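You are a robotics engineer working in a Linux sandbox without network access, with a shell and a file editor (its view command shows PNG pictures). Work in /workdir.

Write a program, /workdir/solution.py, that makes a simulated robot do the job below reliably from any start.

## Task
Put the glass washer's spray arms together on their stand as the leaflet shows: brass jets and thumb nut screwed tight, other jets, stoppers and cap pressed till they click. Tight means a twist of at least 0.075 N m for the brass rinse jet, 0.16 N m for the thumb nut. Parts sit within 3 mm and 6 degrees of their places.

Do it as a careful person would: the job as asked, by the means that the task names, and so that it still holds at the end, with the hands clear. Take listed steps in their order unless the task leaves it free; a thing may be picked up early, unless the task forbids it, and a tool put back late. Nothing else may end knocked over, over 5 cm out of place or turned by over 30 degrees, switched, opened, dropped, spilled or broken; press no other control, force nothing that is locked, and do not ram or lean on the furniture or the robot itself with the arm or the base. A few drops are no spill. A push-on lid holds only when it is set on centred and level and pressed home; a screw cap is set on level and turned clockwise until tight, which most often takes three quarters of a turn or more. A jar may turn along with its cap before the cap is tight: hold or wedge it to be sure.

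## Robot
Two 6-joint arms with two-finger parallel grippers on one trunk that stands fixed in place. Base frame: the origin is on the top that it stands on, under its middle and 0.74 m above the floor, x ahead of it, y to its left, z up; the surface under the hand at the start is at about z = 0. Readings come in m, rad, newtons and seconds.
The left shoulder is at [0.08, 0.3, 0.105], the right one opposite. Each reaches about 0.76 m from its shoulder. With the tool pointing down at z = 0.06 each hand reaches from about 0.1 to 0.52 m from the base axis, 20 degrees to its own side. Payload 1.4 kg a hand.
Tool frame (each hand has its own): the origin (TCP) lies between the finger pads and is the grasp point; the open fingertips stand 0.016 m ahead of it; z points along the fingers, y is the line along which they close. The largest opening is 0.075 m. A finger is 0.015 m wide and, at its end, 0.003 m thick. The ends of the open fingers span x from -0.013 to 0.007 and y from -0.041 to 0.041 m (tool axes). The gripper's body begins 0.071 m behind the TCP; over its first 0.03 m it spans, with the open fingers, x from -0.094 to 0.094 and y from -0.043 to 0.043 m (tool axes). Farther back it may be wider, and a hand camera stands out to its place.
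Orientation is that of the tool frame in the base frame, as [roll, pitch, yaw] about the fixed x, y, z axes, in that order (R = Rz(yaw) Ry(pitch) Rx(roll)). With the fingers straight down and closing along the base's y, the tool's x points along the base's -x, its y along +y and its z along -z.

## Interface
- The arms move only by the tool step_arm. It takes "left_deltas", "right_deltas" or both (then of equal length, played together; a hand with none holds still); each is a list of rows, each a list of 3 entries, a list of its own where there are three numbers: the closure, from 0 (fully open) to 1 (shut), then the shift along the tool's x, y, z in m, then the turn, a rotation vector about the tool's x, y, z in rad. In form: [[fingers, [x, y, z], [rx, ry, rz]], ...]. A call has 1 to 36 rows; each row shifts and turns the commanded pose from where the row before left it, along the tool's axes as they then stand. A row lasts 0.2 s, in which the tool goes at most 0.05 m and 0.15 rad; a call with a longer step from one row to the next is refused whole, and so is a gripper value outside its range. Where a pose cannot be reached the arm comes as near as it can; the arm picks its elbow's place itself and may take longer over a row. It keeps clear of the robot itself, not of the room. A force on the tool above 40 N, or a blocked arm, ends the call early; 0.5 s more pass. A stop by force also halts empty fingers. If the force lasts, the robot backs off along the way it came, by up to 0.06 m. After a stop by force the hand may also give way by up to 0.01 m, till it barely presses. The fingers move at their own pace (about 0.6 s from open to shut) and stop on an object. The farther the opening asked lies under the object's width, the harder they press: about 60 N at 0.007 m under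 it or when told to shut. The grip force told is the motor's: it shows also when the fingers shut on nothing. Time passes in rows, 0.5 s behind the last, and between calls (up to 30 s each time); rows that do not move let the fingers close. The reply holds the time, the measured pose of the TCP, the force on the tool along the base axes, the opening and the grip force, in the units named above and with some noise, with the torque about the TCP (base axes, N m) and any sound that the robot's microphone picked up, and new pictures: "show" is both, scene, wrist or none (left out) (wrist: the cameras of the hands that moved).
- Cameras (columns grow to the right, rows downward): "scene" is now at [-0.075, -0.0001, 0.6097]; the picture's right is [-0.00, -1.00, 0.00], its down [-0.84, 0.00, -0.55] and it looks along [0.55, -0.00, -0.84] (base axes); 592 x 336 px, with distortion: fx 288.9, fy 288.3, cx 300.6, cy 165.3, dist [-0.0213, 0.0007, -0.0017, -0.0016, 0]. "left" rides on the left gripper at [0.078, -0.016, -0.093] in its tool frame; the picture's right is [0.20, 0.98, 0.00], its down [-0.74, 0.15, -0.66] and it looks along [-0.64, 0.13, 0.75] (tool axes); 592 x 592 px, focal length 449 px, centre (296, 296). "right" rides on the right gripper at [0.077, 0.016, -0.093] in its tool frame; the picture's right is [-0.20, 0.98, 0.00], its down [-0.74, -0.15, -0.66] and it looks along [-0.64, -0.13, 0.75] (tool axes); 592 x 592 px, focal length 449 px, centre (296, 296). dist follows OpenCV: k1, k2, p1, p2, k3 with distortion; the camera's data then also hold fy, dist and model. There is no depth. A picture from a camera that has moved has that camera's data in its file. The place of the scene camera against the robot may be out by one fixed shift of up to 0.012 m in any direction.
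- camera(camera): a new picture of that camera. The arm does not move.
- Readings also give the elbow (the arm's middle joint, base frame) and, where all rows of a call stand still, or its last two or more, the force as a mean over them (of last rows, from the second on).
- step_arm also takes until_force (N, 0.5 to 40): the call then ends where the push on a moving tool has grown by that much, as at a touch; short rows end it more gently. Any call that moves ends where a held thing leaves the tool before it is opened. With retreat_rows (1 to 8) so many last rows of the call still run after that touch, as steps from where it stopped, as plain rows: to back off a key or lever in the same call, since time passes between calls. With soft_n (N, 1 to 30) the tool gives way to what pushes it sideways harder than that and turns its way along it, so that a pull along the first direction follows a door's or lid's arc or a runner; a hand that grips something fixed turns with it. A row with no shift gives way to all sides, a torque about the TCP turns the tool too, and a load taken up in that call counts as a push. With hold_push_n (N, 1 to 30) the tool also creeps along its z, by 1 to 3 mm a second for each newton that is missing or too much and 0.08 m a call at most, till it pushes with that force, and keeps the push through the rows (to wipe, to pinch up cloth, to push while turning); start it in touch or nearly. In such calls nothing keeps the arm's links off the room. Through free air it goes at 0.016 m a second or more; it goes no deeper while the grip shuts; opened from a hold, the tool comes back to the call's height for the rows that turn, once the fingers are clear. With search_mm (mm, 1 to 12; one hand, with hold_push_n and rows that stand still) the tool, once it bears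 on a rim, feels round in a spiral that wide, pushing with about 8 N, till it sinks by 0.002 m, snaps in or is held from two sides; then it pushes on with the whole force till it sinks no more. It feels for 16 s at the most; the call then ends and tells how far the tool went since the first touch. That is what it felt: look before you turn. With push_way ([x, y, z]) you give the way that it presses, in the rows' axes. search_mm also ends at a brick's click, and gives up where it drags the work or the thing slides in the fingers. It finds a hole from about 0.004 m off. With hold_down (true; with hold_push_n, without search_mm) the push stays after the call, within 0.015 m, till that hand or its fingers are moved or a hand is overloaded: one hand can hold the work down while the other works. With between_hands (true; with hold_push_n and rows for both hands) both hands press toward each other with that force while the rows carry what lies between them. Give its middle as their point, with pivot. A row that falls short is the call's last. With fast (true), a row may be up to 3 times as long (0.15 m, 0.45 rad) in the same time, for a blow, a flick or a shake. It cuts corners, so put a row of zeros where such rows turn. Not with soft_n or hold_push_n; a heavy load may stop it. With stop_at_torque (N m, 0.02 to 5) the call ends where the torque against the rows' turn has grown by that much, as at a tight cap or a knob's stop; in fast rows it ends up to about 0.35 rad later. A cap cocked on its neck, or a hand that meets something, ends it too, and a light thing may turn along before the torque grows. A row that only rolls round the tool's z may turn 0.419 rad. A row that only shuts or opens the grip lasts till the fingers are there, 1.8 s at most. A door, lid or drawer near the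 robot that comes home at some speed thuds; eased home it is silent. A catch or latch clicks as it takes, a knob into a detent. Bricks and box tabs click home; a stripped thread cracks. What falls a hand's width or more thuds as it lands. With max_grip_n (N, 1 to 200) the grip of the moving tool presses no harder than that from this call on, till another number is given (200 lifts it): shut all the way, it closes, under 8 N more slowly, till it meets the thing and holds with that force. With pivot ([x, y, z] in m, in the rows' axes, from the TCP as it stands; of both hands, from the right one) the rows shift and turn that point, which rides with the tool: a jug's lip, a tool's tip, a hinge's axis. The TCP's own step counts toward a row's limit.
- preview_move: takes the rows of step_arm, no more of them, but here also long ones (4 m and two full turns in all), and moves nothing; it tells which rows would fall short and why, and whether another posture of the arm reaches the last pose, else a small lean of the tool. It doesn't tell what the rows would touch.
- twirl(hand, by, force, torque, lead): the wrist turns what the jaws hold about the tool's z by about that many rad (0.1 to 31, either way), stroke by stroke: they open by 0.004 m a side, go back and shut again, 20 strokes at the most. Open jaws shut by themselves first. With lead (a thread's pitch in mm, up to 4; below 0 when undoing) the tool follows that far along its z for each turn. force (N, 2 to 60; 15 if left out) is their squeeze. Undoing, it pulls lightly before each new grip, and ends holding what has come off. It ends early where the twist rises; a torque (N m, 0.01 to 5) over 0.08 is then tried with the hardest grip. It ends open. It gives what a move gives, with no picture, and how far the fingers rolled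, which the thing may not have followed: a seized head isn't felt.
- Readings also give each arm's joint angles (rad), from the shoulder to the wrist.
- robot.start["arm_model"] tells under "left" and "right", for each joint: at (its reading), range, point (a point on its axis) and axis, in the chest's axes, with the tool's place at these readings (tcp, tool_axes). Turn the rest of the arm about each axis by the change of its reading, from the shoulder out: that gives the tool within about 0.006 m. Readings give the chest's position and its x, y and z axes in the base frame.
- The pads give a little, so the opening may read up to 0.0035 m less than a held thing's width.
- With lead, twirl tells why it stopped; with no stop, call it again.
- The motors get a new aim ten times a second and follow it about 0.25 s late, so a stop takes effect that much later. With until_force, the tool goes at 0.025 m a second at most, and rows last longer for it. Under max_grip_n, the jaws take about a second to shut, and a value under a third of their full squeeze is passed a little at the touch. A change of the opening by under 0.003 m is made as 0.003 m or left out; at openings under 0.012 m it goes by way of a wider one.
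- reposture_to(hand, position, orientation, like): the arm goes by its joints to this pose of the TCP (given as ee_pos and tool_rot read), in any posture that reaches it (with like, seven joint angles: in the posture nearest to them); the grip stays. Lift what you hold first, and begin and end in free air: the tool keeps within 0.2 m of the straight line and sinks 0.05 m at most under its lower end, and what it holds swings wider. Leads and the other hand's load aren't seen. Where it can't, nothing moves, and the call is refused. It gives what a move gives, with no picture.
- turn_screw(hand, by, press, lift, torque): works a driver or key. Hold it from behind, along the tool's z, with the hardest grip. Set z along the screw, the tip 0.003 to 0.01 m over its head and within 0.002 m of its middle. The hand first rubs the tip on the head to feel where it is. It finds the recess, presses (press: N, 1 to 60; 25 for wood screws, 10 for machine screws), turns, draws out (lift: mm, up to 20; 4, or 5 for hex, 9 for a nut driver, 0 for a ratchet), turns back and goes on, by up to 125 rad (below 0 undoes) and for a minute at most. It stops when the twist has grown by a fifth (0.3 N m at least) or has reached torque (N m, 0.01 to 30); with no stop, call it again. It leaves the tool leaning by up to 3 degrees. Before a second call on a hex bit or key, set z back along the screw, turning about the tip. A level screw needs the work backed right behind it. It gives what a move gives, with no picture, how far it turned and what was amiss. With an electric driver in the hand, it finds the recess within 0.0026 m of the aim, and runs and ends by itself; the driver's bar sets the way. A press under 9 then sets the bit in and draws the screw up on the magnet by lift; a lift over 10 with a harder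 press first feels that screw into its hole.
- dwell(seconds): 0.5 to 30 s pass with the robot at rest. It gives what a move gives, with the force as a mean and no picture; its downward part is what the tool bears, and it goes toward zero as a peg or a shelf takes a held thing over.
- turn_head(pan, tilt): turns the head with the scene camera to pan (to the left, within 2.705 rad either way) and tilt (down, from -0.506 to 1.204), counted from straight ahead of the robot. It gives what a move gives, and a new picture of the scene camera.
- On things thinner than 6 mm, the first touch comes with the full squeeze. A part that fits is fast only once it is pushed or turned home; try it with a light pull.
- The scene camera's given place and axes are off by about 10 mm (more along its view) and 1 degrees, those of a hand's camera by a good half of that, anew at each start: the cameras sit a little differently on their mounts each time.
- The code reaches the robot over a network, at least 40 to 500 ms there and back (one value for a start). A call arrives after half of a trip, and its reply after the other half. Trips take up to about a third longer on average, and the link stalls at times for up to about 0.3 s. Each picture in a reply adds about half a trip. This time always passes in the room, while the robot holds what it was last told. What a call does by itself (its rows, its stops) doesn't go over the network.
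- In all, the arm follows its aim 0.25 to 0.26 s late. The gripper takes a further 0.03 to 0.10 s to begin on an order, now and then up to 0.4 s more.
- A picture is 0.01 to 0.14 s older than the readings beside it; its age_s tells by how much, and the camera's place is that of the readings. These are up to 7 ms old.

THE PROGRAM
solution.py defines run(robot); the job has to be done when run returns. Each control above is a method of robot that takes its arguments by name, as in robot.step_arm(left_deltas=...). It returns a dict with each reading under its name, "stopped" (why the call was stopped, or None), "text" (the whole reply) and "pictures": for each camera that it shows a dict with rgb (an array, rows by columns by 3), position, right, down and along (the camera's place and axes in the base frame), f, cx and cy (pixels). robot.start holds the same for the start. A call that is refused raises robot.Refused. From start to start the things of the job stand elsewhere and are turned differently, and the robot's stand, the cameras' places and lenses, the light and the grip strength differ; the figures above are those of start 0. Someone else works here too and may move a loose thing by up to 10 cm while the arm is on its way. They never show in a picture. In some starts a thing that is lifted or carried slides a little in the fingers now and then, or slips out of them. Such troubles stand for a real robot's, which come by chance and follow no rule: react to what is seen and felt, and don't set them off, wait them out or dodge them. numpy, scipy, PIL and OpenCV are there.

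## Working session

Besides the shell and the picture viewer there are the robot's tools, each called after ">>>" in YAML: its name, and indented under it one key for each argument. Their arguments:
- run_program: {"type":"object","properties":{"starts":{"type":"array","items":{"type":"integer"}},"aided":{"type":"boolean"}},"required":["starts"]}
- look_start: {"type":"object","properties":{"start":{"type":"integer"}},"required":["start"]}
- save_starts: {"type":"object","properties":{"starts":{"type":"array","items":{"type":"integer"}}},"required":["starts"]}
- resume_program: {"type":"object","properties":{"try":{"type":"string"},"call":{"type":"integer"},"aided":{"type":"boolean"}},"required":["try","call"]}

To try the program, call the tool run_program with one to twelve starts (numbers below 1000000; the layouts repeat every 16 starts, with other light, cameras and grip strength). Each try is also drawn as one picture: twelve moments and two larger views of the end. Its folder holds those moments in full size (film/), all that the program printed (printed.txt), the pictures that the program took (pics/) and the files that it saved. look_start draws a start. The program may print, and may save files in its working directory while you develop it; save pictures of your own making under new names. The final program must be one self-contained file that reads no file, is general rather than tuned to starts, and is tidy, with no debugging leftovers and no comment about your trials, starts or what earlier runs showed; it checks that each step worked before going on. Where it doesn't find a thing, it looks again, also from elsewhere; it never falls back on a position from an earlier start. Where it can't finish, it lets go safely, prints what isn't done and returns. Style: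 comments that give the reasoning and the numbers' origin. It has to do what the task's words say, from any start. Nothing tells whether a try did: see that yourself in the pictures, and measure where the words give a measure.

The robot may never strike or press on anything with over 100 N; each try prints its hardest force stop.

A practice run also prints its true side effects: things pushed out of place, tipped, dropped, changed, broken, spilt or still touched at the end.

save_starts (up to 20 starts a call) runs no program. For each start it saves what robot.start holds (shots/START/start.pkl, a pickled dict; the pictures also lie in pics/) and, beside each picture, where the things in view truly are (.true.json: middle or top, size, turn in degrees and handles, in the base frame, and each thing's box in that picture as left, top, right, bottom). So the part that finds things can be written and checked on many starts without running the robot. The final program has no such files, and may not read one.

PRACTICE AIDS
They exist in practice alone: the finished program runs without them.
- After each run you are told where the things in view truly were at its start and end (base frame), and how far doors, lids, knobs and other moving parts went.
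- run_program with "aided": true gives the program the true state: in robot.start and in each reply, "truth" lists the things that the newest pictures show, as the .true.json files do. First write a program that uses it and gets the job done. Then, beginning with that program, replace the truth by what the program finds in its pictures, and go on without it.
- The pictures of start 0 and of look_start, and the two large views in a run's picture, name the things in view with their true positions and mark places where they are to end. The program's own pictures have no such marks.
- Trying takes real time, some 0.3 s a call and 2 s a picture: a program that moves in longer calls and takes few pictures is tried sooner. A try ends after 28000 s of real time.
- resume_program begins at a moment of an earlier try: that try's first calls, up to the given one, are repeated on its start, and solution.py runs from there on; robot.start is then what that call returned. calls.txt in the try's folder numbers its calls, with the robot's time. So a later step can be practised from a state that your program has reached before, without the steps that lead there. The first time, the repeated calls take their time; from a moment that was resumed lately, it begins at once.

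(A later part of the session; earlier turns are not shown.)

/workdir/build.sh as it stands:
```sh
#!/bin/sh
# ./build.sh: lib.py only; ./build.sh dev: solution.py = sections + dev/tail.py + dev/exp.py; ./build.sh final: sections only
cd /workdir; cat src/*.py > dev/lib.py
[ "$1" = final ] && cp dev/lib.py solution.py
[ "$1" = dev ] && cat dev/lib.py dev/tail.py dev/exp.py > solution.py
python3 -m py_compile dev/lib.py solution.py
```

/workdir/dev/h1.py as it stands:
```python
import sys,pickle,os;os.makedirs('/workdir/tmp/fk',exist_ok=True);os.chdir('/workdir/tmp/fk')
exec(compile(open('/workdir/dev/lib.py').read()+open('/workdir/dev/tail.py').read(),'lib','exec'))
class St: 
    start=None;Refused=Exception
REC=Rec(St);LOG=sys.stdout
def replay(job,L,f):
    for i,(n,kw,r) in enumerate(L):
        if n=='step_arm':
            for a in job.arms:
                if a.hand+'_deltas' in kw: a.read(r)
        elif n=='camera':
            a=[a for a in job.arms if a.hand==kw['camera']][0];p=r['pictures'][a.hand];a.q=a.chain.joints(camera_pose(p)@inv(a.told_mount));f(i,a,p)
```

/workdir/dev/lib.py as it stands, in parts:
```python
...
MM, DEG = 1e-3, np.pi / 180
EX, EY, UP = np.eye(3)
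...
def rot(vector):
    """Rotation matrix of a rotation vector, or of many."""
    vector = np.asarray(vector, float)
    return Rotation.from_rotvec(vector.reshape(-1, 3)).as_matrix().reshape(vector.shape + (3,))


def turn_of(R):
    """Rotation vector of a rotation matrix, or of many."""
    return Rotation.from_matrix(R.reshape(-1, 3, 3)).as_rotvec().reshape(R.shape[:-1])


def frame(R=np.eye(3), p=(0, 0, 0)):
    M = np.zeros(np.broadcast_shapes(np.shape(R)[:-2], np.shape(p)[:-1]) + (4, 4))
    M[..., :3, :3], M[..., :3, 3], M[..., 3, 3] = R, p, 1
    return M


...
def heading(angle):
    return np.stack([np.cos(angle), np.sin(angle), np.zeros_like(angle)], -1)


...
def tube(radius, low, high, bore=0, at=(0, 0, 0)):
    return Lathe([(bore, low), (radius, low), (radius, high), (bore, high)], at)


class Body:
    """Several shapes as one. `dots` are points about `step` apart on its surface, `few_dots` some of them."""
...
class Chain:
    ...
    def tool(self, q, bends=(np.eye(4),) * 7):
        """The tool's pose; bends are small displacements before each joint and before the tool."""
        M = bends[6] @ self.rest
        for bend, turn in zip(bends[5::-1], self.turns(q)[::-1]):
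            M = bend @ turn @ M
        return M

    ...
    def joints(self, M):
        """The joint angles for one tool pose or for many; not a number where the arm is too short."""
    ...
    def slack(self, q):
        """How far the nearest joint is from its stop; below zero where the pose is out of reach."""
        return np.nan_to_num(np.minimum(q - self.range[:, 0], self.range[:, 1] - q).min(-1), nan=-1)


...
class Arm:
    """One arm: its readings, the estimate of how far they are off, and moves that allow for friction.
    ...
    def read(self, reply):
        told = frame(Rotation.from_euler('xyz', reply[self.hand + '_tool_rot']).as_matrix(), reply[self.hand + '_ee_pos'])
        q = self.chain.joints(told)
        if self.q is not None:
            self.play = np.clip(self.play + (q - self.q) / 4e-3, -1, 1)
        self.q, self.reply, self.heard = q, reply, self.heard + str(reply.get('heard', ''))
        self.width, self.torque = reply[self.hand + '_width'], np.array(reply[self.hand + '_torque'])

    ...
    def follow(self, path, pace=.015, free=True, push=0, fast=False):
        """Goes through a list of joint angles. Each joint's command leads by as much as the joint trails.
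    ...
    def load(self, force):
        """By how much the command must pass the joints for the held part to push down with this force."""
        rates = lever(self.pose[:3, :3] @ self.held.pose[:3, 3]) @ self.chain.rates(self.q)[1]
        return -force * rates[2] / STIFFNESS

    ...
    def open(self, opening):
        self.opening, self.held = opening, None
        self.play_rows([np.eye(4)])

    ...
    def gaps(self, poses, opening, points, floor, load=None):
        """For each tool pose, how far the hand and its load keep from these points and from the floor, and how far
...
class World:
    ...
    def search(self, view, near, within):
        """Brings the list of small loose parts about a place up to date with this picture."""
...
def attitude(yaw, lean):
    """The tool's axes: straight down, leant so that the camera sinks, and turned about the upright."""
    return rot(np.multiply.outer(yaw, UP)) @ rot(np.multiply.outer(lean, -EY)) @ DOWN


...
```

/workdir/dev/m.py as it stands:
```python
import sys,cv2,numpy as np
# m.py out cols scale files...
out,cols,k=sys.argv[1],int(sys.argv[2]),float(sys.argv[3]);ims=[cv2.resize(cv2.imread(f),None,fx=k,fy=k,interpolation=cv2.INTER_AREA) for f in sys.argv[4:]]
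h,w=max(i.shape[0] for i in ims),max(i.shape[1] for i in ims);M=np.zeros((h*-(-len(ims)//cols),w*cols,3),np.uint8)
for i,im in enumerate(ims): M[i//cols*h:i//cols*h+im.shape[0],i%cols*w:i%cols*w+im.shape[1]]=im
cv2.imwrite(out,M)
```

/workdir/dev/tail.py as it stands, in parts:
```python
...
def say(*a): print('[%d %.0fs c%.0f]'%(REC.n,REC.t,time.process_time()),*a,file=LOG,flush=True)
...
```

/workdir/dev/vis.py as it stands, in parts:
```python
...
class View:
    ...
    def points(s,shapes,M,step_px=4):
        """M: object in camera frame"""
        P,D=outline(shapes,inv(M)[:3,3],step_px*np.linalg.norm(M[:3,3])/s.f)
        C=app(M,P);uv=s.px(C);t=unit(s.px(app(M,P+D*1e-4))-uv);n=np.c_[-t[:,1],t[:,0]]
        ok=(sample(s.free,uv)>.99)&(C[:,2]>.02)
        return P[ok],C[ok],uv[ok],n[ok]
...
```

```bash
cd /workdir; cut -c1-210 runs/023_start0/log.txt | head -190
```

```text
[173 426s c1] arrived [ 0.9  0.2 -2.4  0.1 -0.   0.9] cost 7.19 rise 0
[174 426s c2] look r d=[ 0.1  0.1 -0.1 -0.  -0.   0. ] STAND:0.47/0.43 rinse:0.46/0.36 wash :0.31/0.20 ARM_B:0.64/0.45 HELD 0.62 p[ 2.1 -0.1 20.9] ax[-0.02 -0.01 -1.  ]
[176 429s c3] look r d=[-0.  0.  0.  0.  0.  0.] STAND:0.48/0.44 rinse:0.42/0.33 wash :0.33/0.23 ARM_B:0.67/0.43 HELD 0.60 p[ 2.1 -0.1 20.9] ax[-0.02 -0.01 -1.  ]
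[176 429s c3] miss [0.05 0.14] 2.2
[177 432s c3] down [ 0.8 -0.   4.4 -0.2 -0.5 -0. ]
[179 441s c3] turned 0 [ -0.5  -0.3   3.9  -0.1   0.6 -30.9] T [-0.01 -0.05  0.03] 0.0163 13.1 e [-5. -8. 26.  3. -3. 12.]
[181 447s c3] back [ 1.8 -0.8 -0.9 -0.1  0.1  1.6]
[184 458s c3] turned 1 [  0.6  -0.7   1.7  -0.1   0.  -30.9] T [ 0.   -0.02  0.07] 0.0167 12.2 e [-5. -8. 24.  5. -2. 13.]
[186 464s c4] back [ 0.6 -0.8  1.2 -0.2  0.2  1.6]
[188 473s c4] turned 2 [  0.5  -1.4   1.8  -0.7   0.1 -31.4] T [-0.02 -0.02  0.07] 0.0167 12.4 e [ -4. -12.  32.  -7.  -9.   9.]
[190 478s c4] back [ 0.9 -0.8 -0.1 -0.2  0.2  1.3]
[192 488s c4] turned 3 [  0.9  -1.6   1.6  -0.4   0.1 -31.3] T [0.01 0.02 0.06] 0.0167 12.5 e [ -3. -11.  30.  -5.  -7.  12.]
[194 494s c4] back [ 0.1 -0.4  0.4 -0.1 -0.   1.4]
[196 502s c4] turned 4 [ 1.3 -0.8  2.5 -0.7  0.1  8.8] T [-0.01 -0.03  0.03] 0.0167 12.5 e [ -3. -17.  40. -10. -13.  13.]
[197 504s c4] turned 4 [  1.4  -1.7   1.9  -0.7  -0.4 -10.7] T [-0.01 -0.03  0.05] 0.0167 12.6 e [ -5.  -8.  24. -21.   3.  19.]
[198 506s c4] turned 4 [  1.3  -2.3   1.6  -0.7  -0.4 -30.9] T [-0.01  0.05  0.07] 0.0167 13.1 e [ -4.  -7.  24. -19.   7.  17.]
[200 512s c4] back [ 1.  -0.5  1.6 -0.1  0.   1.3]
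[203 522s c4] turned 5 [ 1.3  0.6  2.2 -0.2  0.2  8.9] T [-0.01  0.05  0.07] 0.0167 12.1 e [ -3. -16.  38.  -7.  -8.  16.]
[204 525s c4] turned 5 [  1.9  -0.2   1.8  -0.3  -0.2 -11. ] T [-0.01  0.04  0.1 ] 0.0167 12.0 e [ -4. -12.  31. -22.   8.  17.]
[205 527s c4] turned 5 [  1.9  -0.7   1.6  -0.6  -0.4 -30.4] T [-0.05  0.01  0.17] 0.0167 12.0 e [ -7. -12.  32. -21.   6.  25.]
[207 533s c4] back [ 1.5  1.   0.8 -0.1  0.1  1.2]
[211 544s c4] turned 6 [-2.3 -0.6 -0.  -0.7  1.   9.6] T [-0.02 -0.06  0.15] 0.0186 13.8 e [ -6. -21.  34. -18.  -9.  27.]
[212 546s c4] turned 6 [  0.9  -0.7  -0.5  -0.9   0.2 -11.2] T [0.05 0.03 0.04] 0.0186 11.4 e [ -4. -19.  30. -30.   5.  15.]
[213 549s c4] turned 6 [  0.1  -1.1  -2.3  -1.4  -0.2 -28. ] T [-0.06  0.01  0.54] 0.0239 13.8 e [-12. -24.  33. -25.   2.  63.]
[215 551s c4] STOPPED step_arm stopped in row 2 (right hand): the held thing left the tool; the commanded pose is now the measured one
[216 551s c5] look r d=[-0.1  0.4 -0.3  0.1  0.   0. ] STAND:0.57/0.47 rinse:0.61/0.48 wash :0.60/0.49 JET_B:0.48/0.36
[216 551s c5] placed z 111.4 0.55
[216 551s c6] plan brass jet(257,-522,17 t0 s0.00) right screw
[217 560s c7] arrived [ 0.5 -1.5  0.1 -0.5  0.1 -0. ]
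[218 560s c8] look r d=[-0.6 -0.3 -0.1 -0.   0.1 -0. ] JET_B:0.36/0.32
[219 564s c8] at grasp brass jet(257,-523,16 t0 s0.61) [-0.6  0.6  0.5 -0.1  0.  -1. ]
[220 565s c8] width 0.016 59.9
[221 572s c9] arrived [ 5.9  3.8 -2.1  0.7 -0.9 -0.4] cost 6.08 rise 0
[222 572s c10] look r d=[-0.2 -0.  -0.4 -0.1  0.  -0. ] STAND:0.48/0.34 wash :0.43/0.37 rinse:0.46/0.31 ARM_B:0.50/0.40 HELD 0.71 p[ 3.3 -0.1 20.6] ax[-0.19 -0.01 -0.98]
[228 582s c11] look r d=[-0.3  0.3  0.4  0.   0.   0.1] STAND:0.49/0.41 wash :0.35/0.23 rinse:0.53/0.24 ARM_B:0.61/0.48 HELD 0.66 p[ 3.4 -0.1 20.6] ax[-0.19 -0.01 -0.98]
[228 582s c11] miss [1.08 1.12] 3.5
[232 589s c12] look r d=[-0.2 -0.   0.  -0.  -0.   0. ] STAND:0.46/0.33 wash :0.40/0.28 rinse:0.55/0.26 ARM_B:0.62/0.49 HELD 0.63 p[ 3.4 -0.1 20.6] ax[-0.2  -0.   -0.98]
[232 589s c12] miss [-0.55 -0.41] 2.7
[233 592s c12] down [-1.3 -0.5  4.  -0.  -0.2 -0.4]
[235 599s c12] turned 0 [ -1.8   0.2   2.6  -0.6   0.5 -31.8] T [ 0.05 -0.09  0.05] 0.0167 13.2 e [-3. 36.  0. 10.  6.  9.]
[236 600s c12]   >> right hand out of reach, approached as far as the arm can row 1 (row 1: the arm can't take that pose from this posture; short by 0.0 m and 0.052 rad)
[237 604s c12] back [  4.   12.4 -12.8   3.9  -1.4   2. ]
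[243 621s c12] turned 1 [ -2.3   2.1 -26.2   0.4   2.2 -31. ] T [-0.09  0.05  0.04] 0.0004 0.2 e [  -1.   46. -122.  100.   17.   19.]
[245 626s c12] back [-16.4   6.5 -14.3   2.4   3.6   1.8]
[251 644s c12] STOPPED step_arm stopped in row 8 (right hand): the held thing left the tool; the commanded pose is now the measured one
[251 644s c12] SETBACK stopped in row 8 (right hand): the held thing left the tool; the commanded pose is now the measured one
[254 648s c16] look r d=[ 0.4 -0.1  0.   0.  -0.1 -0.1] rinse:0.13/0.10 STAND:0.52/0.47 ARM_B:0.77/0.50
[256 659s c22] plan brass jet(289,-341,17 t0 s0.00) right screw
[257 669s c22] arrived [ 3.7 -7.1 -0.6 -0.5 -0.3 -2.4]
[258 669s c24] look r d=[ 0.5 -0.  -0.  -0.  -0.1 -0. ] JET_B:0.42/0.35
[263 682s c24] at grasp brass jet(289,-340,17 t0 s0.54) [ 2.1 -3.3  0.5 -0.4 -0.1 -0.3]
[264 683s c24] width 0.016 60.1
[265 689s c25] arrived [-0.4 -2.   2.3  0.1 -0.6 -0.5] cost 6.99 rise 0
[266 689s c25] look r d=[ 0.5 -1.3 -0.4 -0.2 -0.1  0.1] rinse:0.32/0.02 STAND:0.64/0.58 HELD 0.54 p[ 7.1 -0.1 19.8] ax[-0.18 -0.   -0.98]
[272 701s c25] look r d=[-0.   0.   0.2 -0.  -0.1 -0. ] rinse:0.39/0.01 STAND:0.68/0.60 HELD 0.55 p[ 7.2 -0.1 19.7] ax[-0.19 -0.   -0.98]
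[272 701s c26] miss [ 1.18 -3.37] 12.7
[277 710s c26] look r d=[-0. -0.  0. -0. -0.  0.] rinse:0.40/0.03 STAND:0.66/0.59 HELD 0.57 p[ 7.3 -0.1 19.7] ax[-0.2  -0.   -0.98]
[277 710s c26] miss [ 1.02 -2.35] 12.5
[282 719s c26] look r d=[-0.  -0.1  0.  -0.  -0.  -0. ] rinse:0.41/0.09 STAND:0.64/0.56 HELD 0.59 p[ 7.3 -0.1 19.7] ax[-0.2  -0.   -0.98]
[282 719s c26] miss [ 0.93 -1.57] 12.4
[283 722s c26] down [-0.4 -1.9 19.1  1.2 -1.8 -0. ]
[285 727s c26] turned 0 [-2.1 -1.3 17.6 -1.3 -0.3 96.5] T [0.01 0.02 0.05] 0.0163 12.4 e [-2. 56. 14.  0. -5. 20.]
[286 729s c26]   >> right hand out of reach, approached as far as the arm can row 1 (row 1: the arm can't take that pose from this posture; short by 0.0 m and 0.07 rad)
[287 733s c27] back [  4.2   2.9 -34.9   1.3   0.5   0.2]
[289 737s c27] STOPPED step_arm stopped in row 4 (right hand): the held thing left the tool; the commanded pose is now the measured one
[289 737s c27] SETBACK stopped in row 4 (right hand): the held thing left the tool; the commanded pose is now the measured one
[290 737s c29] look r d=[0.6 0.7 0.4 0.1 0.2 0. ] rinse:0.35/0.05 STAND:0.53/0.50
[290 737s c30] plan brass jet(310,-414,17 t0 s0.00) right screw
[291 746s c30] arrived [ 2.2  4.9 -5.4  1.3  0.3  0.8]
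[292 746s c32] look r d=[-0.4  0.4  0.1  0.  -0.1  0. ] JET_B:0.62/0.38 STAND:0.40/0.35 wash :0.69/0.45
[297 758s c32] at grasp brass jet(310,-414,16 t0 s0.60) [ 0.4  1.4 -1.1  0.6  0.7 -0.3]
[298 759s c32] width 0.016 59.7
[299 764s c33] arrived [ 1.   3.6  1.8  1.2  0.1 -1.1] cost 8.50 rise 0
[300 764s c33] look r d=[-0.9 -0.1 -0.6  0.1 -0.   0. ] rinse:0.28/0.12 STAND:0.68/0.48 HELD 0.67 p[ 4.7 -0.1 18.2] ax[-0.19 -0.   -0.98]
[306 775s c34] look r d=[ 0.1 -0.   0.2  0.   0.1 -0. ] rinse:0.22/0.09 STAND:0.70/0.47 HELD 0.67 p[ 4.8 -0.1 18.2] ax[-0.2  -0.   -0.98]
[306 775s c34] miss [0.75 3.93] 12.3
[311 784s c34] look r d=[ 0.  0.  0.  0.  0. -0.] rinse:0.24/0.03 STAND:0.66/0.46 HELD 0.69 p[ 4.8 -0.1 18.1] ax[-0.2   0.   -0.98]
[311 784s c34] miss [1.97 3.43] 11.3
[316 793s c35] look r d=[ 0.1  0.1  0.1  0.   0.  -0. ] rinse:0.20/0.03 STAND:0.66/0.45 HELD 0.68 p[ 4.8 -0.1 18.1] ax[-0.2   0.   -0.98]
[316 793s c35] miss [2.11 2.19] 10.7
[317 797s c35] down [ 1.   1.  17.7  0.9 -1.7 -0.8]
[319 801s c35] turned 0 [  3.6  -0.9  14.2  -0.6  -2.2 -99. ] T [0.   0.12 0.  ] 0.0167 10.1 e [-10.  55.  36.   7.  18.   9.]
[320 802s c35]   >> heard thud
[321 805s c35] back [  0.2  -1.6 -12.2  -1.1   1.6   0.8]
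[327 818s c35] turned 1 [ -6.5   0.7  -0.6  -2.3   0.2 -94.1] T [ 0.05 -0.08  0.82] 0.0293 14.1 e [-21.  18.  26.   7.  14.  85.]
[330 822s c35] look r d=[ 0.2  0.6 -0.8  0.2  0.   0.2] rinse:0.69/0.01 STAND:0.56/0.42 JET_B:0.43/0.29
[330 822s c35] placed z 111.1 0.12
[330 822s c37] plan ring(273,381,13 t1 s0.00) left slip
[331 827s c37] STOPPED step_arm stopped in row 9 (right hand): the held thing left the tool; the commanded pose is now the measured one
[331 827s c37] SETBACK stopped in row 9 (right hand): the held thing left the tool; the commanded pose is now the measured one
[332 827s c39] look r d=[-0.6 -1.1  0.7 -0.2  0.2 -0. ] JET_B:0.39/0.23 +red cap(375,-277,11 t0 s0.59) -stopper(413,-423,18 t0 s0.00) -red cap(375,-274,16 t0 s0.00)
[332 827s c40] plan ring(273,381,13 t1 s0.00) left slip
[334 840s c41] arrived [ 3.7 -1.   0.8 -0.2 -0.8  0.5]
[335 840s c42] look l d=[ 0.1 -1.  -0.3 -0.  -0.  -0. ] 
[337 846s c42] at grasp ring(273,381,12 t0 s0.71) [-1.  -0.8  0.6 -0.3  0.7 -0.1]
[338 847s c42] width 0.03 59.8
[339 854s c43] arrived [ 4.7 -1.1  0.7 -0.4 -0.6 -0.6] cost 0.47 rise 1
[340 854s c44] look l d=[ 0.  -0.3 -0.  -0.  -0.  -0.1] rinse:0.55/0.47 STAND:0.54/0.45 wash :0.46/0.41 JET_B:0.47/0.35 HELD 0.71 p[ 6.8  0.1 20.1] ax[-0.51  0.01 -0.86]
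[343 860s c45] look l d=[ 0.2  0.4  0.   0.1 -0.1  0.1] wash :0.50/0.48 rinse:0.47/0.29 STAND:0.49/0.41 JET_B:0.51/0.38 HELD 0.61 p[ 7.1  0.1 19.8] ax[-0.52  0.01 -0.85]
[343 860s c45] miss [-0.58  0.37] 3.1
[344 864s c45] down [ 0.1 -0.3  6.3 -0.6  0.   0. ]
[344 864s c45] SETBACK the ring does not go over the spindle
[345 868s c45] arrived [-0.  -0.3  1.6 -0.1 -0.3 -1.1] cost 0.60 rise 1
[346 868s c46] look l d=[-0.7 -0.2  0.3 -0.   0.1 -0.1] rinse:0.55/0.50 wash :0.57/0.47 STAND:0.55/0.46 JET_B:0.48/0.42 HELD 0.72 p[ 7.1  0.2 19.8] ax[-0.52  0.01 -0.85]
[351 877s c47] look l d=[-0.6 -0.4 -0.2  0.1  0.  -0. ] rinse:0.58/0.41 STAND:0.58/0.47 wash :0.62/0.54 JET_B:0.47/0.45 HELD 0.68 p[ 7.2  0.1 19.7] ax[-0.52  0.   -0.85]
[351 877s c47] miss [-1.63 -0.9 ] 3.5
[355 884s c48] look l d=[ 0.1  0.1 -0.1  0.  -0.   0. ] rinse:0.60/0.44 STAND:0.62/0.48 wash :0.65/0.58 JET_B:0.46/0.44 HELD 0.68 p[ 7.3  0.1 19.6] ax[-0.53  0.   -0.85]
[355 884s c48] miss [-0.2  -0.19] 3.4
[356 887s c48] down [ 0.3  0.5  2.3 -0.1 -0.1  0.2]
[359 890s c49] look l d=[ 0.8  0.2  0.   0.  -0.1  0.1] rinse:0.51/0.45 JET_B:0.48/0.39 wash :0.63/0.48 STAND:0.59/0.52
[359 890s c49] placed z 113.2 0.72
[359 890s c49] higher -0.0 0.72
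[363 910s c56] look l d=[ 1.  -0.1  0.5 -0.  -0.2  0.1] ARM_B:0.74/0.71
[365 914s c58] look l d=[ 0.   0.4  0.   0.  -0.   0. ] ARM_B:0.78/0.63
[368 923s c60] look r d=[ 0.1 -0.2  0.2 -0.  -0.1 -0.2] JET_B:0.32/0.28
[370 928s c60] look r d=[-0.6  1.   0.1  0.1  0.1  0. ] JET_B:0.45/0.32
[372 932s c65] look r d=[ 1.1 -0.2  0.3 -0.1 -0.1  0.1] JET_B:0.55/0.29 STAND:0.35/0.19 wash :0.17/0.07 -stopper(202,-366,18 t0 s0.00)
[374 940s c70] look r d=[-0.7 -0.9 -1.  -0.1  0.1 -0. ] JET_B:0.62/0.52 +thumb nut(156,-371,12 t21 s0.40) -stopper(158,-375,10 t0 s0.00)
[374 940s c73] plan thumb nut(156,-371,12 t21 s0.40) right rest
[375 950s c73]   >> right hand out of reach, approached as far as the arm can row 8 (row 8: the arm would meet the robot's body; short by 0.008 m and 0.017 rad)
[375 950s c73] SETBACK right hand out of reach, approached as far as the arm can
[376 950s c78] look r d=[ 0.2 -0.7  0.3 -0.  -0.1 -0. ] JET_B:0.48/0.42 -thumb nut(156,-371,12 t21 s0.40)
[380 973s c89] look r d=[-0.8 -0.5  0.6 -0.1  0.1  0. ] JET_B:0.46/0.34 -stopper(153,-374,10 t0 s0.00)
[382 980s c91] look r d=[-0.1  0.1 -0.2  0.  -0.1 -0.1] JET_B:0.45/0.37
[384 986s c94] look r d=[ 0.3  0.3 -0.1  0.1 -0.  -0. ] JET_B:0.50/0.46
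[386 991s c98] look r d=[ 0.3  0.3 -0.2 -0.  -0.1  0.1] JET_B:0.50/0.43 wash :0.32/0.07 STAND:0.31/0.13
[388 1001s c100] look r d=[-0.2  0.2  0.2  0.1 -0.   0.1] 
[390 1006s c101] look r d=[-1.   0.3  0.4  0.   0.1  0. ] JET_B:0.69/0.63
[392 1011s c105] look r d=[ 0.2  0.2 -0.1  0.  -0.1 -0.1] JET_B:0.40/0.36
[394 1018s c111] look r d=[-0.   0.8  0.3 -0.  -0.1  0.1] JET_B:0.50/0.45
[396 1028s c115] look r d=[-0.1  0.6 -0.5 -0.   0.1  0. ] ARM_B:0.64/0.56
[398 1035s c117] look r d=[ 0.4 -0.3  0.1 -0.  -0.1 -0.1] ARM_B:0.68/0.62
[400 1042s c122] look r d=[-0.3 -0.  -0.1  0.1 -0.   0.1] JET_B:0.44/0.30 wash :0.56/0.39 STAND:0.48/0.34 +thumb nut(154,-374,11 t25 s0.42)
[400 1042s c125] plan thumb nut(154,-374,11 t25 s0.42) right rest
[401 1057s c126] arrived [ 5.  -0.4 -0.6 -0.5 -0.7  0.4]
[402 1057s c130] look r d=[-0.4 -0.1  0.3 -0.  -0.1 -0.1] JET_B:0.47/0.39 -thumb nut(154,-374,11 t25 s0.42)
[402 1057s c130] SETBACK no thumb nut lies there
[403 1057s c133] look r d=[-0.1 -0.   0.1  0.   0.   0. ] JET_B:0.44/0.34
[407 1082s c142] look r d=[-0.5 -0.2 -0.2  0.   0.1  0. ] JET_B:0.45/0.36 -stopper(153,-375,10 t0 s0.00)
[409 1089s c145] look r d=[ 0.1 -0.  -0.1  0.  -0.1 -0. ] JET_B:0.45/0.38
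[411 1094s c147] look r d=[ 0.3  0.2  0.3  0.  -0.   0. ] JET_B:0.45/0.39
[413 1099s c150] look r d=[ 0.  -0.1 -0.4  0.1 -0.1  0. ] JET_B:0.48/0.46 wash :0.40/0.23
[415 1108s c152] look r d=[-0.1 -0.   0.2  0.1  0.1  0. ] 
[417 1113s c155] look r d=[-1.   0.2  0.5  0.   0.1  0. ] JET_B:0.67/0.61 +thumb nut(154,-371,11 t23 s0.47)
[417 1113s c157] plan thumb nut(154,-371,11 t23 s0.47) right rest
[418 1124s c158] arrived [ 4.8 -0.7 -0.6  0.1 -0.8  0.3]
[419 1124s c159] look r d=[-0.4  0.9 -0.7  0.1  0.1  0.1] JET_B:0.62/0.56 +thumb nut(155,-372,13 t23 s0.32) -thumb nut(154,-371,11 t23 s0.47)
[424 1137s c159] at grasp thumb nut(155,-372,13 t23 s0.32) [ 0.4 -0.9 -0.2  0.9  1.3 -0.3]
[425 1139s c159] width 0.0319 60.3
[425 1139s c161] SETBACK no way is clear
[425 1139s c162] SETBACK no way is clear
[425 1139s c163] SETBACK no way is clear
[425 1139s c164] SETBACK no way is clear
[425 1139s c166] SETBACK no way is clear
[425 1139s c167] SETBACK no way is clear
[425 1139s c168] SETBACK no way is clear
[425 1139s c170] SETBACK no way is clear
[425 1139s c171] SETBACK no way is clear
[425 1139s c173] SETBACK no way is clear
[425 1139s c174] SETBACK no way is clear
[425 1139s c175] SETBACK no way is clear
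[425 1139s c177] SETBACK no way is clear
[425 1139s c178] SETBACK no way is clear
[425 1139s c180] SETBACK no way is clear
[425 1139s c181] SETBACK no way is clear
[425 1139s c182] SETBACK no way is clear
[425 1139s c184] SETBACK no way is clear
Traceback (most recent call last):
  File "solution.py", line 1892, in run
    try: experiment(REC)
         ~~~~~~~~~~^^^^^
  File "solution.py", line 1905, in experiment
    job.mount(seat)
    ~~~~~~~~~^^^^^^
  File "solution.py", line 1831, in mount
    raise Unfinished(seat.kind.name)
<run_path>.Unfinished: thumb nut
[425 1139s c184] end
```

```bash
cd /workdir && cat > dev/h4.py <<'E'
exec(open('/workdir/dev/h1.py').read())
job=load('/workdir/runs/023_start0/ck_233_screw_brass_jet.pkl');a=job.arms[0];c=a.chain
s,L=pickle.load(open('/workdir/runs/023_start0/log.pkl','rb'))
C=c.tool(a.command);print('cmd',a.command,'q',a.q)
for i,(n,kw,r) in enumerate(L):
    k=i+173
    if 233<k<=239 and n=='step_arm':
        qs=[]
        for cl,p,w_ in kw['right_deltas']: C=C@frame(rot(w_),p);qs.append(c.joints(C))
        a.read(r);print(k,len(qs),'cmd',qs[-1].round(3).tolist(),'q',a.q.round(3).tolist(),'read',r['right_joint angles'],'max',np.max(qs,0).round(3).tolist())
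        if k in(235,236): print(r['text'][:600])
E
python3 dev/h4.py; ls runs/023_start0/*.pkl
```

```text
cmd [ 0.5   0.57  1.04  1.38  1.38 -1.03] q [ 0.51  0.56  1.02  1.39  1.4  -1.02]
234 1 cmd [0.504, 0.566, 1.044, 1.382, 1.381, -1.028] q [0.508, 0.564, 1.026, 1.386, 1.397, -1.02] read [0.508, 0.565, 0.0, 1.025, 1.386, 1.396, -1.019] max [0.504, 0.566, 1.044, 1.382, 1.381, -1.028]
235 23 cmd [0.461, 0.623, 0.997, 1.417, 1.738, 1.048] q [0.465, 0.586, 0.997, 1.407, 1.732, 1.038] read [0.464, 0.588, 0.0, 0.995, 1.408, 1.731, 1.038] max [0.504, 0.623, 1.061, 1.42, 1.74, 1.062]
time: 598.7
left_ee_pos: [0.4059, 0.3008, 0.2544]
left_tool_rot: [-3.14, 0.55, -3.135]
left_wrist_force: [-0.2, -0.6, -0.2]
left_mean force: [-0.82, 0.27, -0.26]
left_torque: [-0.01, -0.01, 0.0]
left_width: 0.0407
left_grip_force: 0.1
left_joint angles: [-0.003, 0.047, 0.0, 1.295, 1.25, 1.571, 0.003]
left_elbow: [0.093, 0.3001, 0.3689]
right_ee_pos: [0.4365, -0.099, 0.137]
right_tool_rot: [3.091, 0.215, 2.55]
right_wrist_force: [-1.1, 0.2, 3.2]
right_mean force: [-3.44, -1.34, 2.7]
right_torque: [0.05, -0.09, 0.05]
right_width: 0.0167
right_grip_force: 13.2
right_joint angles: [0.464, 0.588, 0
236 1 cmd [0.461, 0.623, 0.997, 1.417, 1.738, 1.048] q [0.466, 0.588, 0.99, 1.412, 1.73, 1.037] read [0.468, 0.586, 0.0, 0.991, 1.41, 1.731, 1.038] max [0.461, 0.623, 0.997, 1.417, 1.738, 1.048]
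time: 600.4
left_ee_pos: [0.4059, 0.3008, 0.2544]
left_tool_rot: [-3.14, 0.55, -3.135]
left_wrist_force: [-0.1, 0.2, -0.3]
left_mean force: [-0.43, -0.12, -0.42]
left_torque: [-0.01, 0.0, 0.02]
left_width: 0.0407
left_grip_force: 0.0
left_joint angles: [-0.003, 0.047, 0.0, 1.295, 1.25, 1.571, 0.003]
left_elbow: [0.093, 0.3001, 0.3689]
right_ee_pos: [0.4363, -0.0982, 0.1384]
right_tool_rot: [3.089, 0.214, 2.552]
right_wrist_force: [-0.1, -0.3, 0.2]
right_mean force: [-0.46, -0.16, 0.1]
right_torque: [-0.02, -0.01, -0.02]
right_width: 0.0285
right_grip_force: 0.1
right_joint angles: [0.468, 0.58
237 15 cmd [0.504, 0.598, 1.047, 1.383, 1.399, -1.04] q [0.511, 0.541, 1.129, 1.262, 1.346, -1.054] read [0.511, 0.541, 0.0, 1.129, 1.262, 1.346, -1.054] max [0.51, 0.62, 1.076, 1.399, 1.725, 1.018]
238 8 cmd [0.483, 0.511, 1.181, 1.384, 1.399, -1.039] q [0.501, 0.46, 1.25, 1.164, 1.325, -1.064] read [0.501, 0.461, 0.0, 1.248, 1.166, 1.325, -1.063] max [0.498, 0.55, 1.193, 1.384, 1.4, -1.039]
239 8 cmd [0.473, 0.444, 1.286, 1.384, 1.399, -1.038] q [0.498, 0.399, 1.342, 1.082, 1.315, -1.071] read [0.499, 0.401, 0.0, 1.34, 1.084, 1.316, -1.07] max [0.49, 0.472, 1.297, 1.385, 1.4, -1.038]
runs/023_start0/ck_177_screw_brass_jet.pkl
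runs/023_start0/ck_216_b1.pkl
runs/023_start0/ck_233_screw_brass_jet.pkl
runs/023_start0/ck_283_screw_brass_jet.pkl
runs/023_start0/ck_317_screw_brass_jet.pkl
runs/023_start0/ck_330_b2.pkl
runs/023_start0/ck_359_r3.pkl
runs/023_start0/log.pkl
runs/023_start0/moves.pkl
```

```bash
cd /workdir && python3 dev/m.py tmp/a.jpg 3 0.6 runs/023_start0/v216.jpg runs/023_start0/v232.jpg runs/023_start0/v254.jpg runs/023_start0/v374.jpg runs/023_start0/v402.jpg runs/023_start0/v419.jpg
```

```text
(no output)
```

View /workdir/tmp/a.jpg

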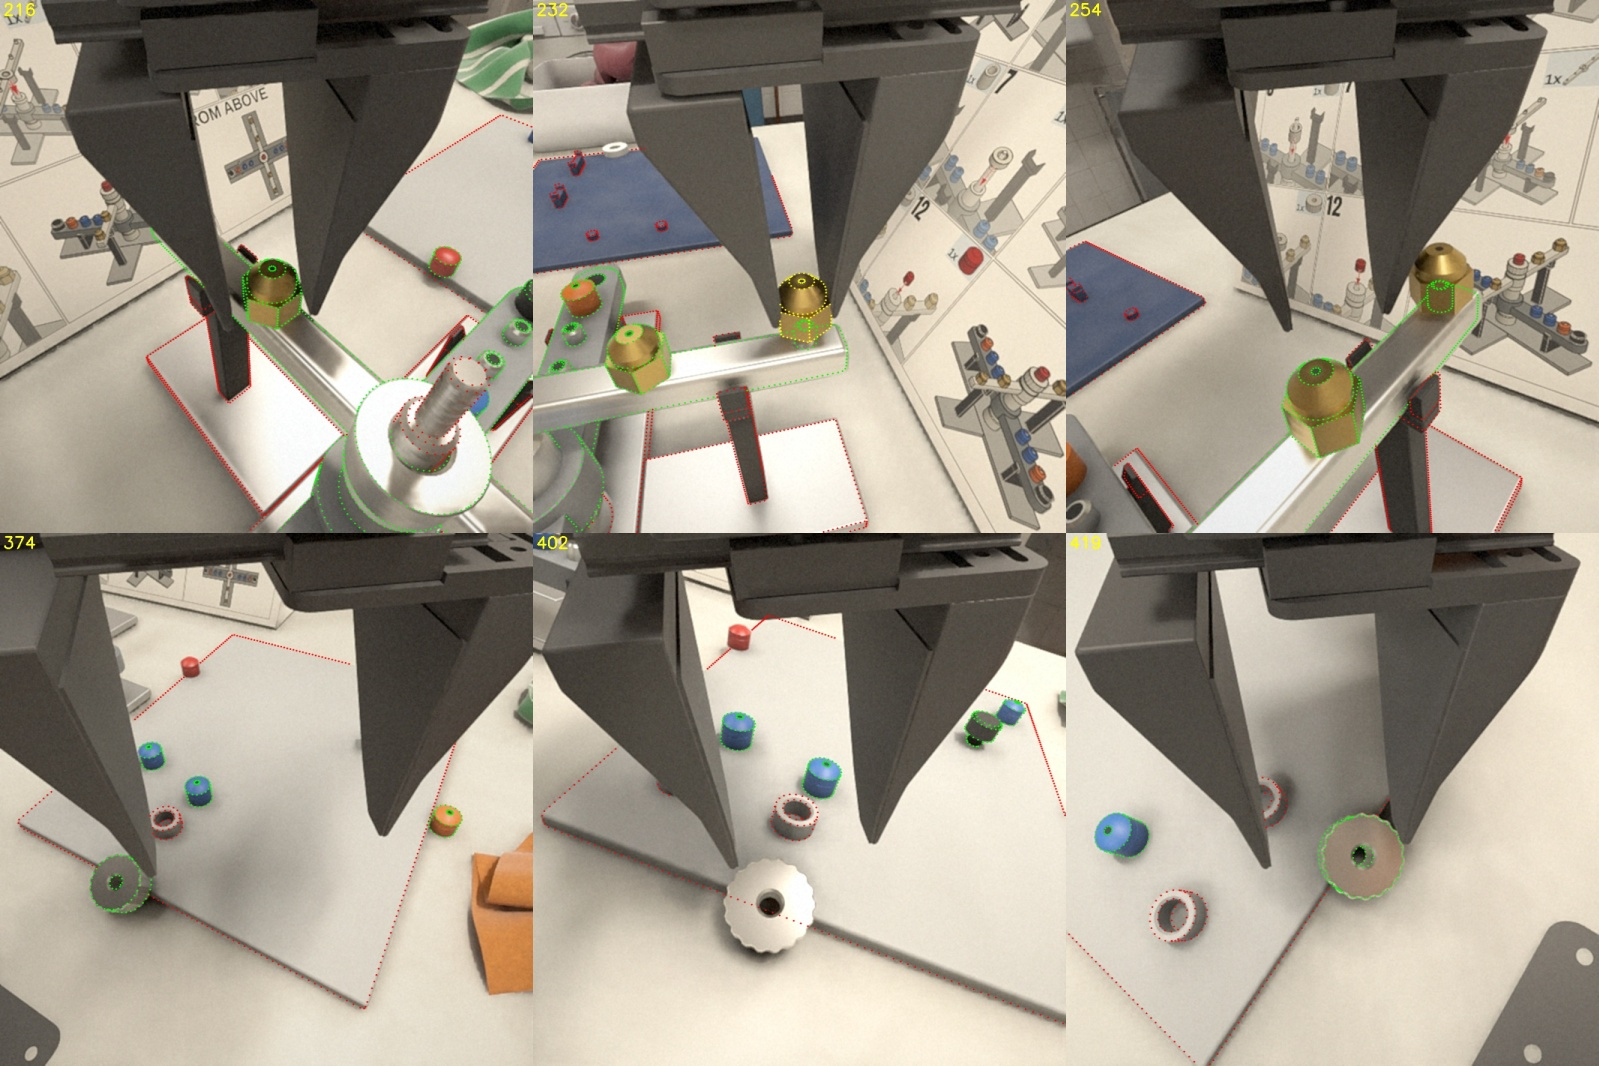

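```bash
cd /workdir && cat > dev/exp.py <<'E'
def experiment(robot):
    arm=Arm(robot,'right');c=arm.chain
    high=arm.angles-[0,.3,0,0,0,0]
    arm.follow(np.vstack([np.linspace(arm.angles,high,8),np.linspace(high,[0,0,1.2,1.3,np.pi/2,0],30)]),.04)
    def rep(n): say(n,'q',arm.q.round(3).tolist(),'e',((arm.command-arm.q)*1000).round(0))
    rep('start')
    r=arm.reply
    for like in True,False:
        r=arm.reply
        try:
            r=robot.reposture_to(hand='right',position=r['right_ee_pos'],orientation=r['right_tool_rot'],**({'like':r['right_joint angles']} if like else {}));q0=arm.q;arm.read(r);arm.command=q0;rep('repost')
        except Exception as e: say('refused',e)
        g=arm.angles+[.1,.1,0,-.1,0,.1];arm.follow([g]);rep('after');say('miss',((g-arm.angles)*1000).round(0))
    out=[]
    base=c.points[0]*[1,1,0]
    for z in .02,.07,.13:
      for tilt in -25,0,25:
        for roll in 0,-50,50,-95,95:
            az=-.3
            R=rot(tilt*DEG*np.cross(heading(az),UP))@attitude(az+roll*DEG,0)
            rs=np.r_[.30,.27,.24,np.arange(.22,.05,-.006)]
            P=frame(R,base+rs[:,None]*heading(az)+z*UP);q=c.joints(P);ok=np.cumprod(c.slack(q)>.01)>0;P=P[ok]
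            if not len(P): continue
            P=np.concatenate([[c.tool(arm.command)],P]);S=inv(P[:-1])@P[1:]
            r=robot.preview_move(right_deltas=[[.6,s[:3,3].tolist(),turn_of(s[:3,:3]).tolist()] for s in S])
            out.append((z,tilt,roll,rs[ok],P[1:],r['text']))
    pickle.dump(out,open('probe.pkl','wb'));say(list(r.keys()))
E
./build.sh dev
```

```text
(no output)
```

>>> run_program:
  starts: [0]

```text
start 0: the program ran to its end; ended at 19 s after 40 calls; force stops 0; side effects: none; picture: runs/024_start0/film.png
truly, at the start (base frame, m): spray arm stand middle [0.325, -0.105, 0.074], turned -90.0 degrees; bearing ring middle [0.277, 0.379, 0.013], turned -76.0 degrees; bearing ring middle [0.333, 0.191, 0.013], turned 28.0 degrees; bearing ring middle [0.369, 0.134, 0.013], turned 164.0 degrees; spacer sleeve middle [0.447, 0.262, 0.019], turned -85.0 degrees; wash arm middle [0.325, 0.335, 0.032], turned 0.0 degrees; rinse arm middle [0.268, 0.22, 0.021], turned 103.0 degrees; drive jet middle [0.314, -0.539, 0.009], turned 84.0 degrees; wash jet middle [0.423, -0.502, 0.017], turned 110.0 degrees; wash jet middle [0.459, -0.37, 0.017], turned -27.0 degrees; wash jet middle [0.253, -0.375, 0.017], turned 70.0 degrees; wash jet middle [0.267, -0.321, 0.017], turned 116.0 degrees; drive jet middle [0.272, -0.451, 0.017], turned -96.0 degrees; end stopper middle [0.364, -0.47, 0.019], turned -178.0 degrees; end stopper middle [0.428, -0.424, 0.019], turned 156.0 degrees; brass rinse jet middle [0.269, -0.41, 0.017], turned -9.0 degrees
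truly, at the end (base frame, m): spray arm stand middle [0.325, -0.105, 0.074], turned -90.0 degrees; bearing ring middle [0.277, 0.379, 0.013], turned -76.0 degrees; bearing ring middle [0.333, 0.191, 0.013], turned 28.0 degrees; bearing ring middle [0.369, 0.134, 0.013], turned 164.0 degrees; spacer sleeve middle [0.447, 0.262, 0.019], turned -85.0 degrees; wash arm middle [0.325, 0.335, 0.032], turned 0.0 degrees; rinse arm middle [0.268, 0.22, 0.021], turned 103.0 degrees; wash jet middle [0.423, -0.502, 0.017], turned 110.0 degrees; wash jet middle [0.459, -0.37, 0.017], turned -27.0 degrees; wash jet middle [0.253, -0.375, 0.017], turned 70.0 degrees; wash jet middle [0.267, -0.321, 0.017], turned 116.0 degrees; end stopper middle [0.364, -0.47, 0.019], turned -178.0 degrees; end stopper middle [0.428, -0.424, 0.019], turned 156.0 degrees; brass rinse jet middle [0.269, -0.41, 0.017], turned -9.0 degrees; brass rinse jet middle [0.303, -0.341, 0.017], turned -180.0 degrees; brass rinse jet middle [0.324, -0.414, 0.017], turned 30.0 degrees
```

```bash
cd /workdir && cut -c1-260 runs/024_start0/log.txt; python3 - <<'E'
import pickle
o=pickle.load(open('runs/024_start0/probe.pkl','rb'))
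for z,t,r,rs,P,text in o[:4]: print(z,t,r,len(rs),text[:700])
E
```

```text
[1 5s c1] start q [0.004, -0.0, 1.204, 1.298, 1.567, 0.013] e [ 0. -0. -5.  1.  4. -1.]
[2 6s c1] repost q [0.002, -0.0, 1.205, 1.298, 1.564, 0.012] e [ 2.  0. -1.  1.  3.  1.]
[3 9s c1] after q [0.099, 0.107, 1.21, 1.197, 1.564, 0.112] e [ 5. -6. -6. -1.  3.  0.]
[3 9s c1] miss [ 4. -7. -5.  1. -0. -0.]
[4 9s c1] repost q [0.098, 0.106, 1.21, 1.197, 1.565, 0.113] e [ 1.  0. -0.  0. -1. -1.]
[5 12s c1] after q [0.196, 0.212, 1.22, 1.096, 1.566, 0.214] e [  4.  -6. -10.  -1.  -2.  -1.]
[5 12s c1] miss [  3.  -5. -10.   1.  -1.  -1.]
[40 12s c1] ['stopped', 'text', 'right hand would fall short', 'pictures']
[40 12s c1] end
0.02 -25 0 32 right hand would fall short: row 23, 24, 25, 26, 27, 28, 29, 30, 31, 32 (row 23: the arm would meet the robot's body; short by 0.005 m and 0.0 rad; no clear posture reaches the last pose from here)
0.02 -25 -50 32 right hand would fall short: row 29, 30, 31, 32 (row 29: the arm would meet the robot's body; short by 0.008 m and 0.0 rad; no clear posture reaches the last pose from here)
0.02 -25 50 32 right hand would fall short: row 28, 29, 30, 31, 32 (row 28: the arm would meet the robot's body; short by 0.004 m and 0.0 rad; no clear posture reaches the last pose from here)
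0.02 -25 -95 32 right hand would fall short: row 25, 26, 27, 28, 29, 30, 31, 32 (row 25: the arm would meet the robot's body; short by 0.007 m and 0.0 rad; no clear posture reaches the last pose from here)
```

```bash
cd /workdir && cat > dev/h5.py <<'E'
exec(open('/workdir/dev/h1.py').read())
import re
job=load('/workdir/runs/023_start0/ck_233_screw_brass_jet.pkl');a=job.arms[0];c=a.chain
o=pickle.load(open('/workdir/runs/024_start0/probe.pkl','rb'))
def pts(r,h): return Body([tube(r,0,h)],8*MM).dots+[.06,-.3,0]
for z,t,r,rs,P,text in o:
    m=re.search(r'\(row (\d+): ([^;]*)',text);k=int(m.group(1))-1 if m else len(rs)-1
    g=[a.gaps(P[k:k+1],.03,pts(*d),lambda p,m:0*p[...,0])[0][0]*1000 for d in ((52,200),(52,140),(52,70))]
    print(z,t,r,'r=%.3f'%rs[k],m and m.group(2)[:30],np.round(g),c.joints(P[k]).round(2))
E
python3 dev/h5.py
```

```text
0.02 -25 0 r=0.106 the arm would meet the robot's [-2.  6. 26.] [-0.3   0.09  2.35  1.14  1.57 -0.  ]
0.02 -25 -50 r=0.070 the arm would meet the robot's [2. 2. 2.] [-0.5  -0.11  2.52  1.16  1.66  0.69]
0.02 -25 50 r=0.076 the arm would meet the robot's [-0. -0.  3.] [-0.11 -0.09  2.49  1.16  1.49 -0.7 ]
0.02 -25 -95 r=0.094 the arm would meet the robot's [16. 16. 15.] [-0.57 -0.16  2.49  1.23  1.68  1.42]
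0.02 -25 95 r=0.094 the arm would meet the robot's [16. 16. 15.] [-0.03 -0.16  2.49  1.23  1.46 -1.42]
0.02 0 0 r=0.160 the arm would meet the robot's [-2. -2. 26.] [-0.3  -0.17  2.41  0.9   1.57 -0.  ]
0.02 0 -50 r=0.100 the arm would meet the robot's [7. 7. 7.] [-0.56 -0.51  2.62  1.03  1.57  0.62]
0.02 0 50 r=0.112 the arm would meet the robot's [-4. -4. 16.] [-0.06 -0.45  2.59  1.    1.57 -0.64]
0.02 0 -95 r=0.130 the arm would meet the robot's [26. 26. 26.] [-0.63 -0.5   2.62  1.02  1.57  1.32]
0.02 0 95 r=0.124 the arm would meet the robot's [26. 26. 26.] [ 0.05 -0.53  2.63  1.04  1.57 -1.31]
0.02 25 0 r=0.196 the arm would meet the robot's [-2. -2.  0.] [-0.3  -0.49  2.63  0.57  1.57 -0.  ]
0.02 25 -50 r=0.124 the arm would meet the robot's [-20.   2.   5.] [-0.7  -0.95  2.79  0.9   1.4   0.51]
0.02 25 50 r=0.154 the arm would meet the robot's [-6. -6.  3.] [-0.   -0.77  2.76  0.74  1.7  -0.6 ]
0.02 25 -95 r=0.148 the arm would meet the robot's [-24.  -1.  19.] [-0.83 -0.93  2.84  0.85  1.35  1.17]
0.02 25 95 r=0.130 the arm would meet the robot's [-35. -15.   2.] [ 0.36 -1.03  2.85  0.97  1.83 -1.04]
0.07 0 0 r=0.130 the arm would meet the robot's [-17.   6.  26.] [-0.3  -0.37  2.34  1.17  1.57 -0.  ]
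0.07 0 -50 r=0.100 the arm would meet the robot's [ 7.  7. 23.] [-0.56 -0.55  2.44  1.25  1.57  0.62]
0.07 0 50 r=0.106 the arm would meet the robot's [-8.  6. 26.] [-0.05 -0.53  2.43  1.24  1.57 -0.63]
0.07 0 -95 r=0.118 the arm would meet the robot's [18. 18. 26.] [-0.67 -0.6   2.46  1.28  1.57  1.29]
0.07 0 95 r=0.118 the arm would meet the robot's [18. 18. 26.] [ 0.07 -0.6   2.46  1.28  1.57 -1.29]
0.07 25 0 r=0.196 the arm would meet the robot's [-3. -3. 26.] [-0.3  -0.54  2.45  0.8   1.57 -0.  ]
0.07 25 -50 r=0.130 the arm would meet the robot's [ 4.  4. 26.] [-0.68 -0.91  2.59  1.05  1.41  0.53]
0.07 25 50 r=0.130 the arm would meet the robot's [-16. -15.  26.] [ 0.08 -0.91  2.59  1.05  1.73 -0.53]
0.07 25 -95 r=0.154 the arm would meet the robot's [-1. 17. 26.] [-0.8  -0.91  2.64  1.02  1.37  1.2 ]
0.07 25 95 r=0.148 the arm would meet the robot's [-6. 12. 26.] [ 0.23 -0.93  2.64  1.05  1.79 -1.17]
0.13 0 0 r=0.076 None [ 6. 15. 26.] [-0.3  -0.59  2.22  1.52  1.57  0.  ]
0.13 0 -50 r=0.094 the arm would meet the robot's [ 3. 15. 26.] [-0.57 -0.57  2.21  1.5   1.57  0.6 ]
0.13 0 50 r=0.094 the arm would meet the robot's [ 2. 14. 26.] [-0.03 -0.57  2.21  1.5   1.57 -0.6 ]
0.13 0 -95 r=0.112 None [12. 26. 26.] [-0.69 -0.61  2.22  1.52  1.57  1.27]
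0.13 0 95 r=0.112 None [12. 26. 26.] [ 0.09 -0.61  2.22  1.52  1.57 -1.27]
0.13 25 0 r=0.106 the arm would meet the robot's [-16.  21.  26.] [-0.3  -0.91  2.32  1.3   1.57  0.  ]
0.13 25 -50 r=0.094 the arm would meet the robot's [-16.   5.  26.] [-0.9  -0.96  2.34  1.39  1.33  0.32]
0.13 25 50 r=0.094 the arm would meet the robot's [-18.   6.  26.] [ 0.3  -0.96  2.34  1.39  1.81 -0.32]
0.13 25 -95 r=0.106 the arm would meet the robot's [-18.   7.  26.] [-1.24 -0.97  2.39  1.45  1.22  0.77]
0.13 25 95 r=0.106 the arm would meet the robot's [-18.   6.  26.] [ 0.64 -0.97  2.39  1.45  1.92 -0.77]
```

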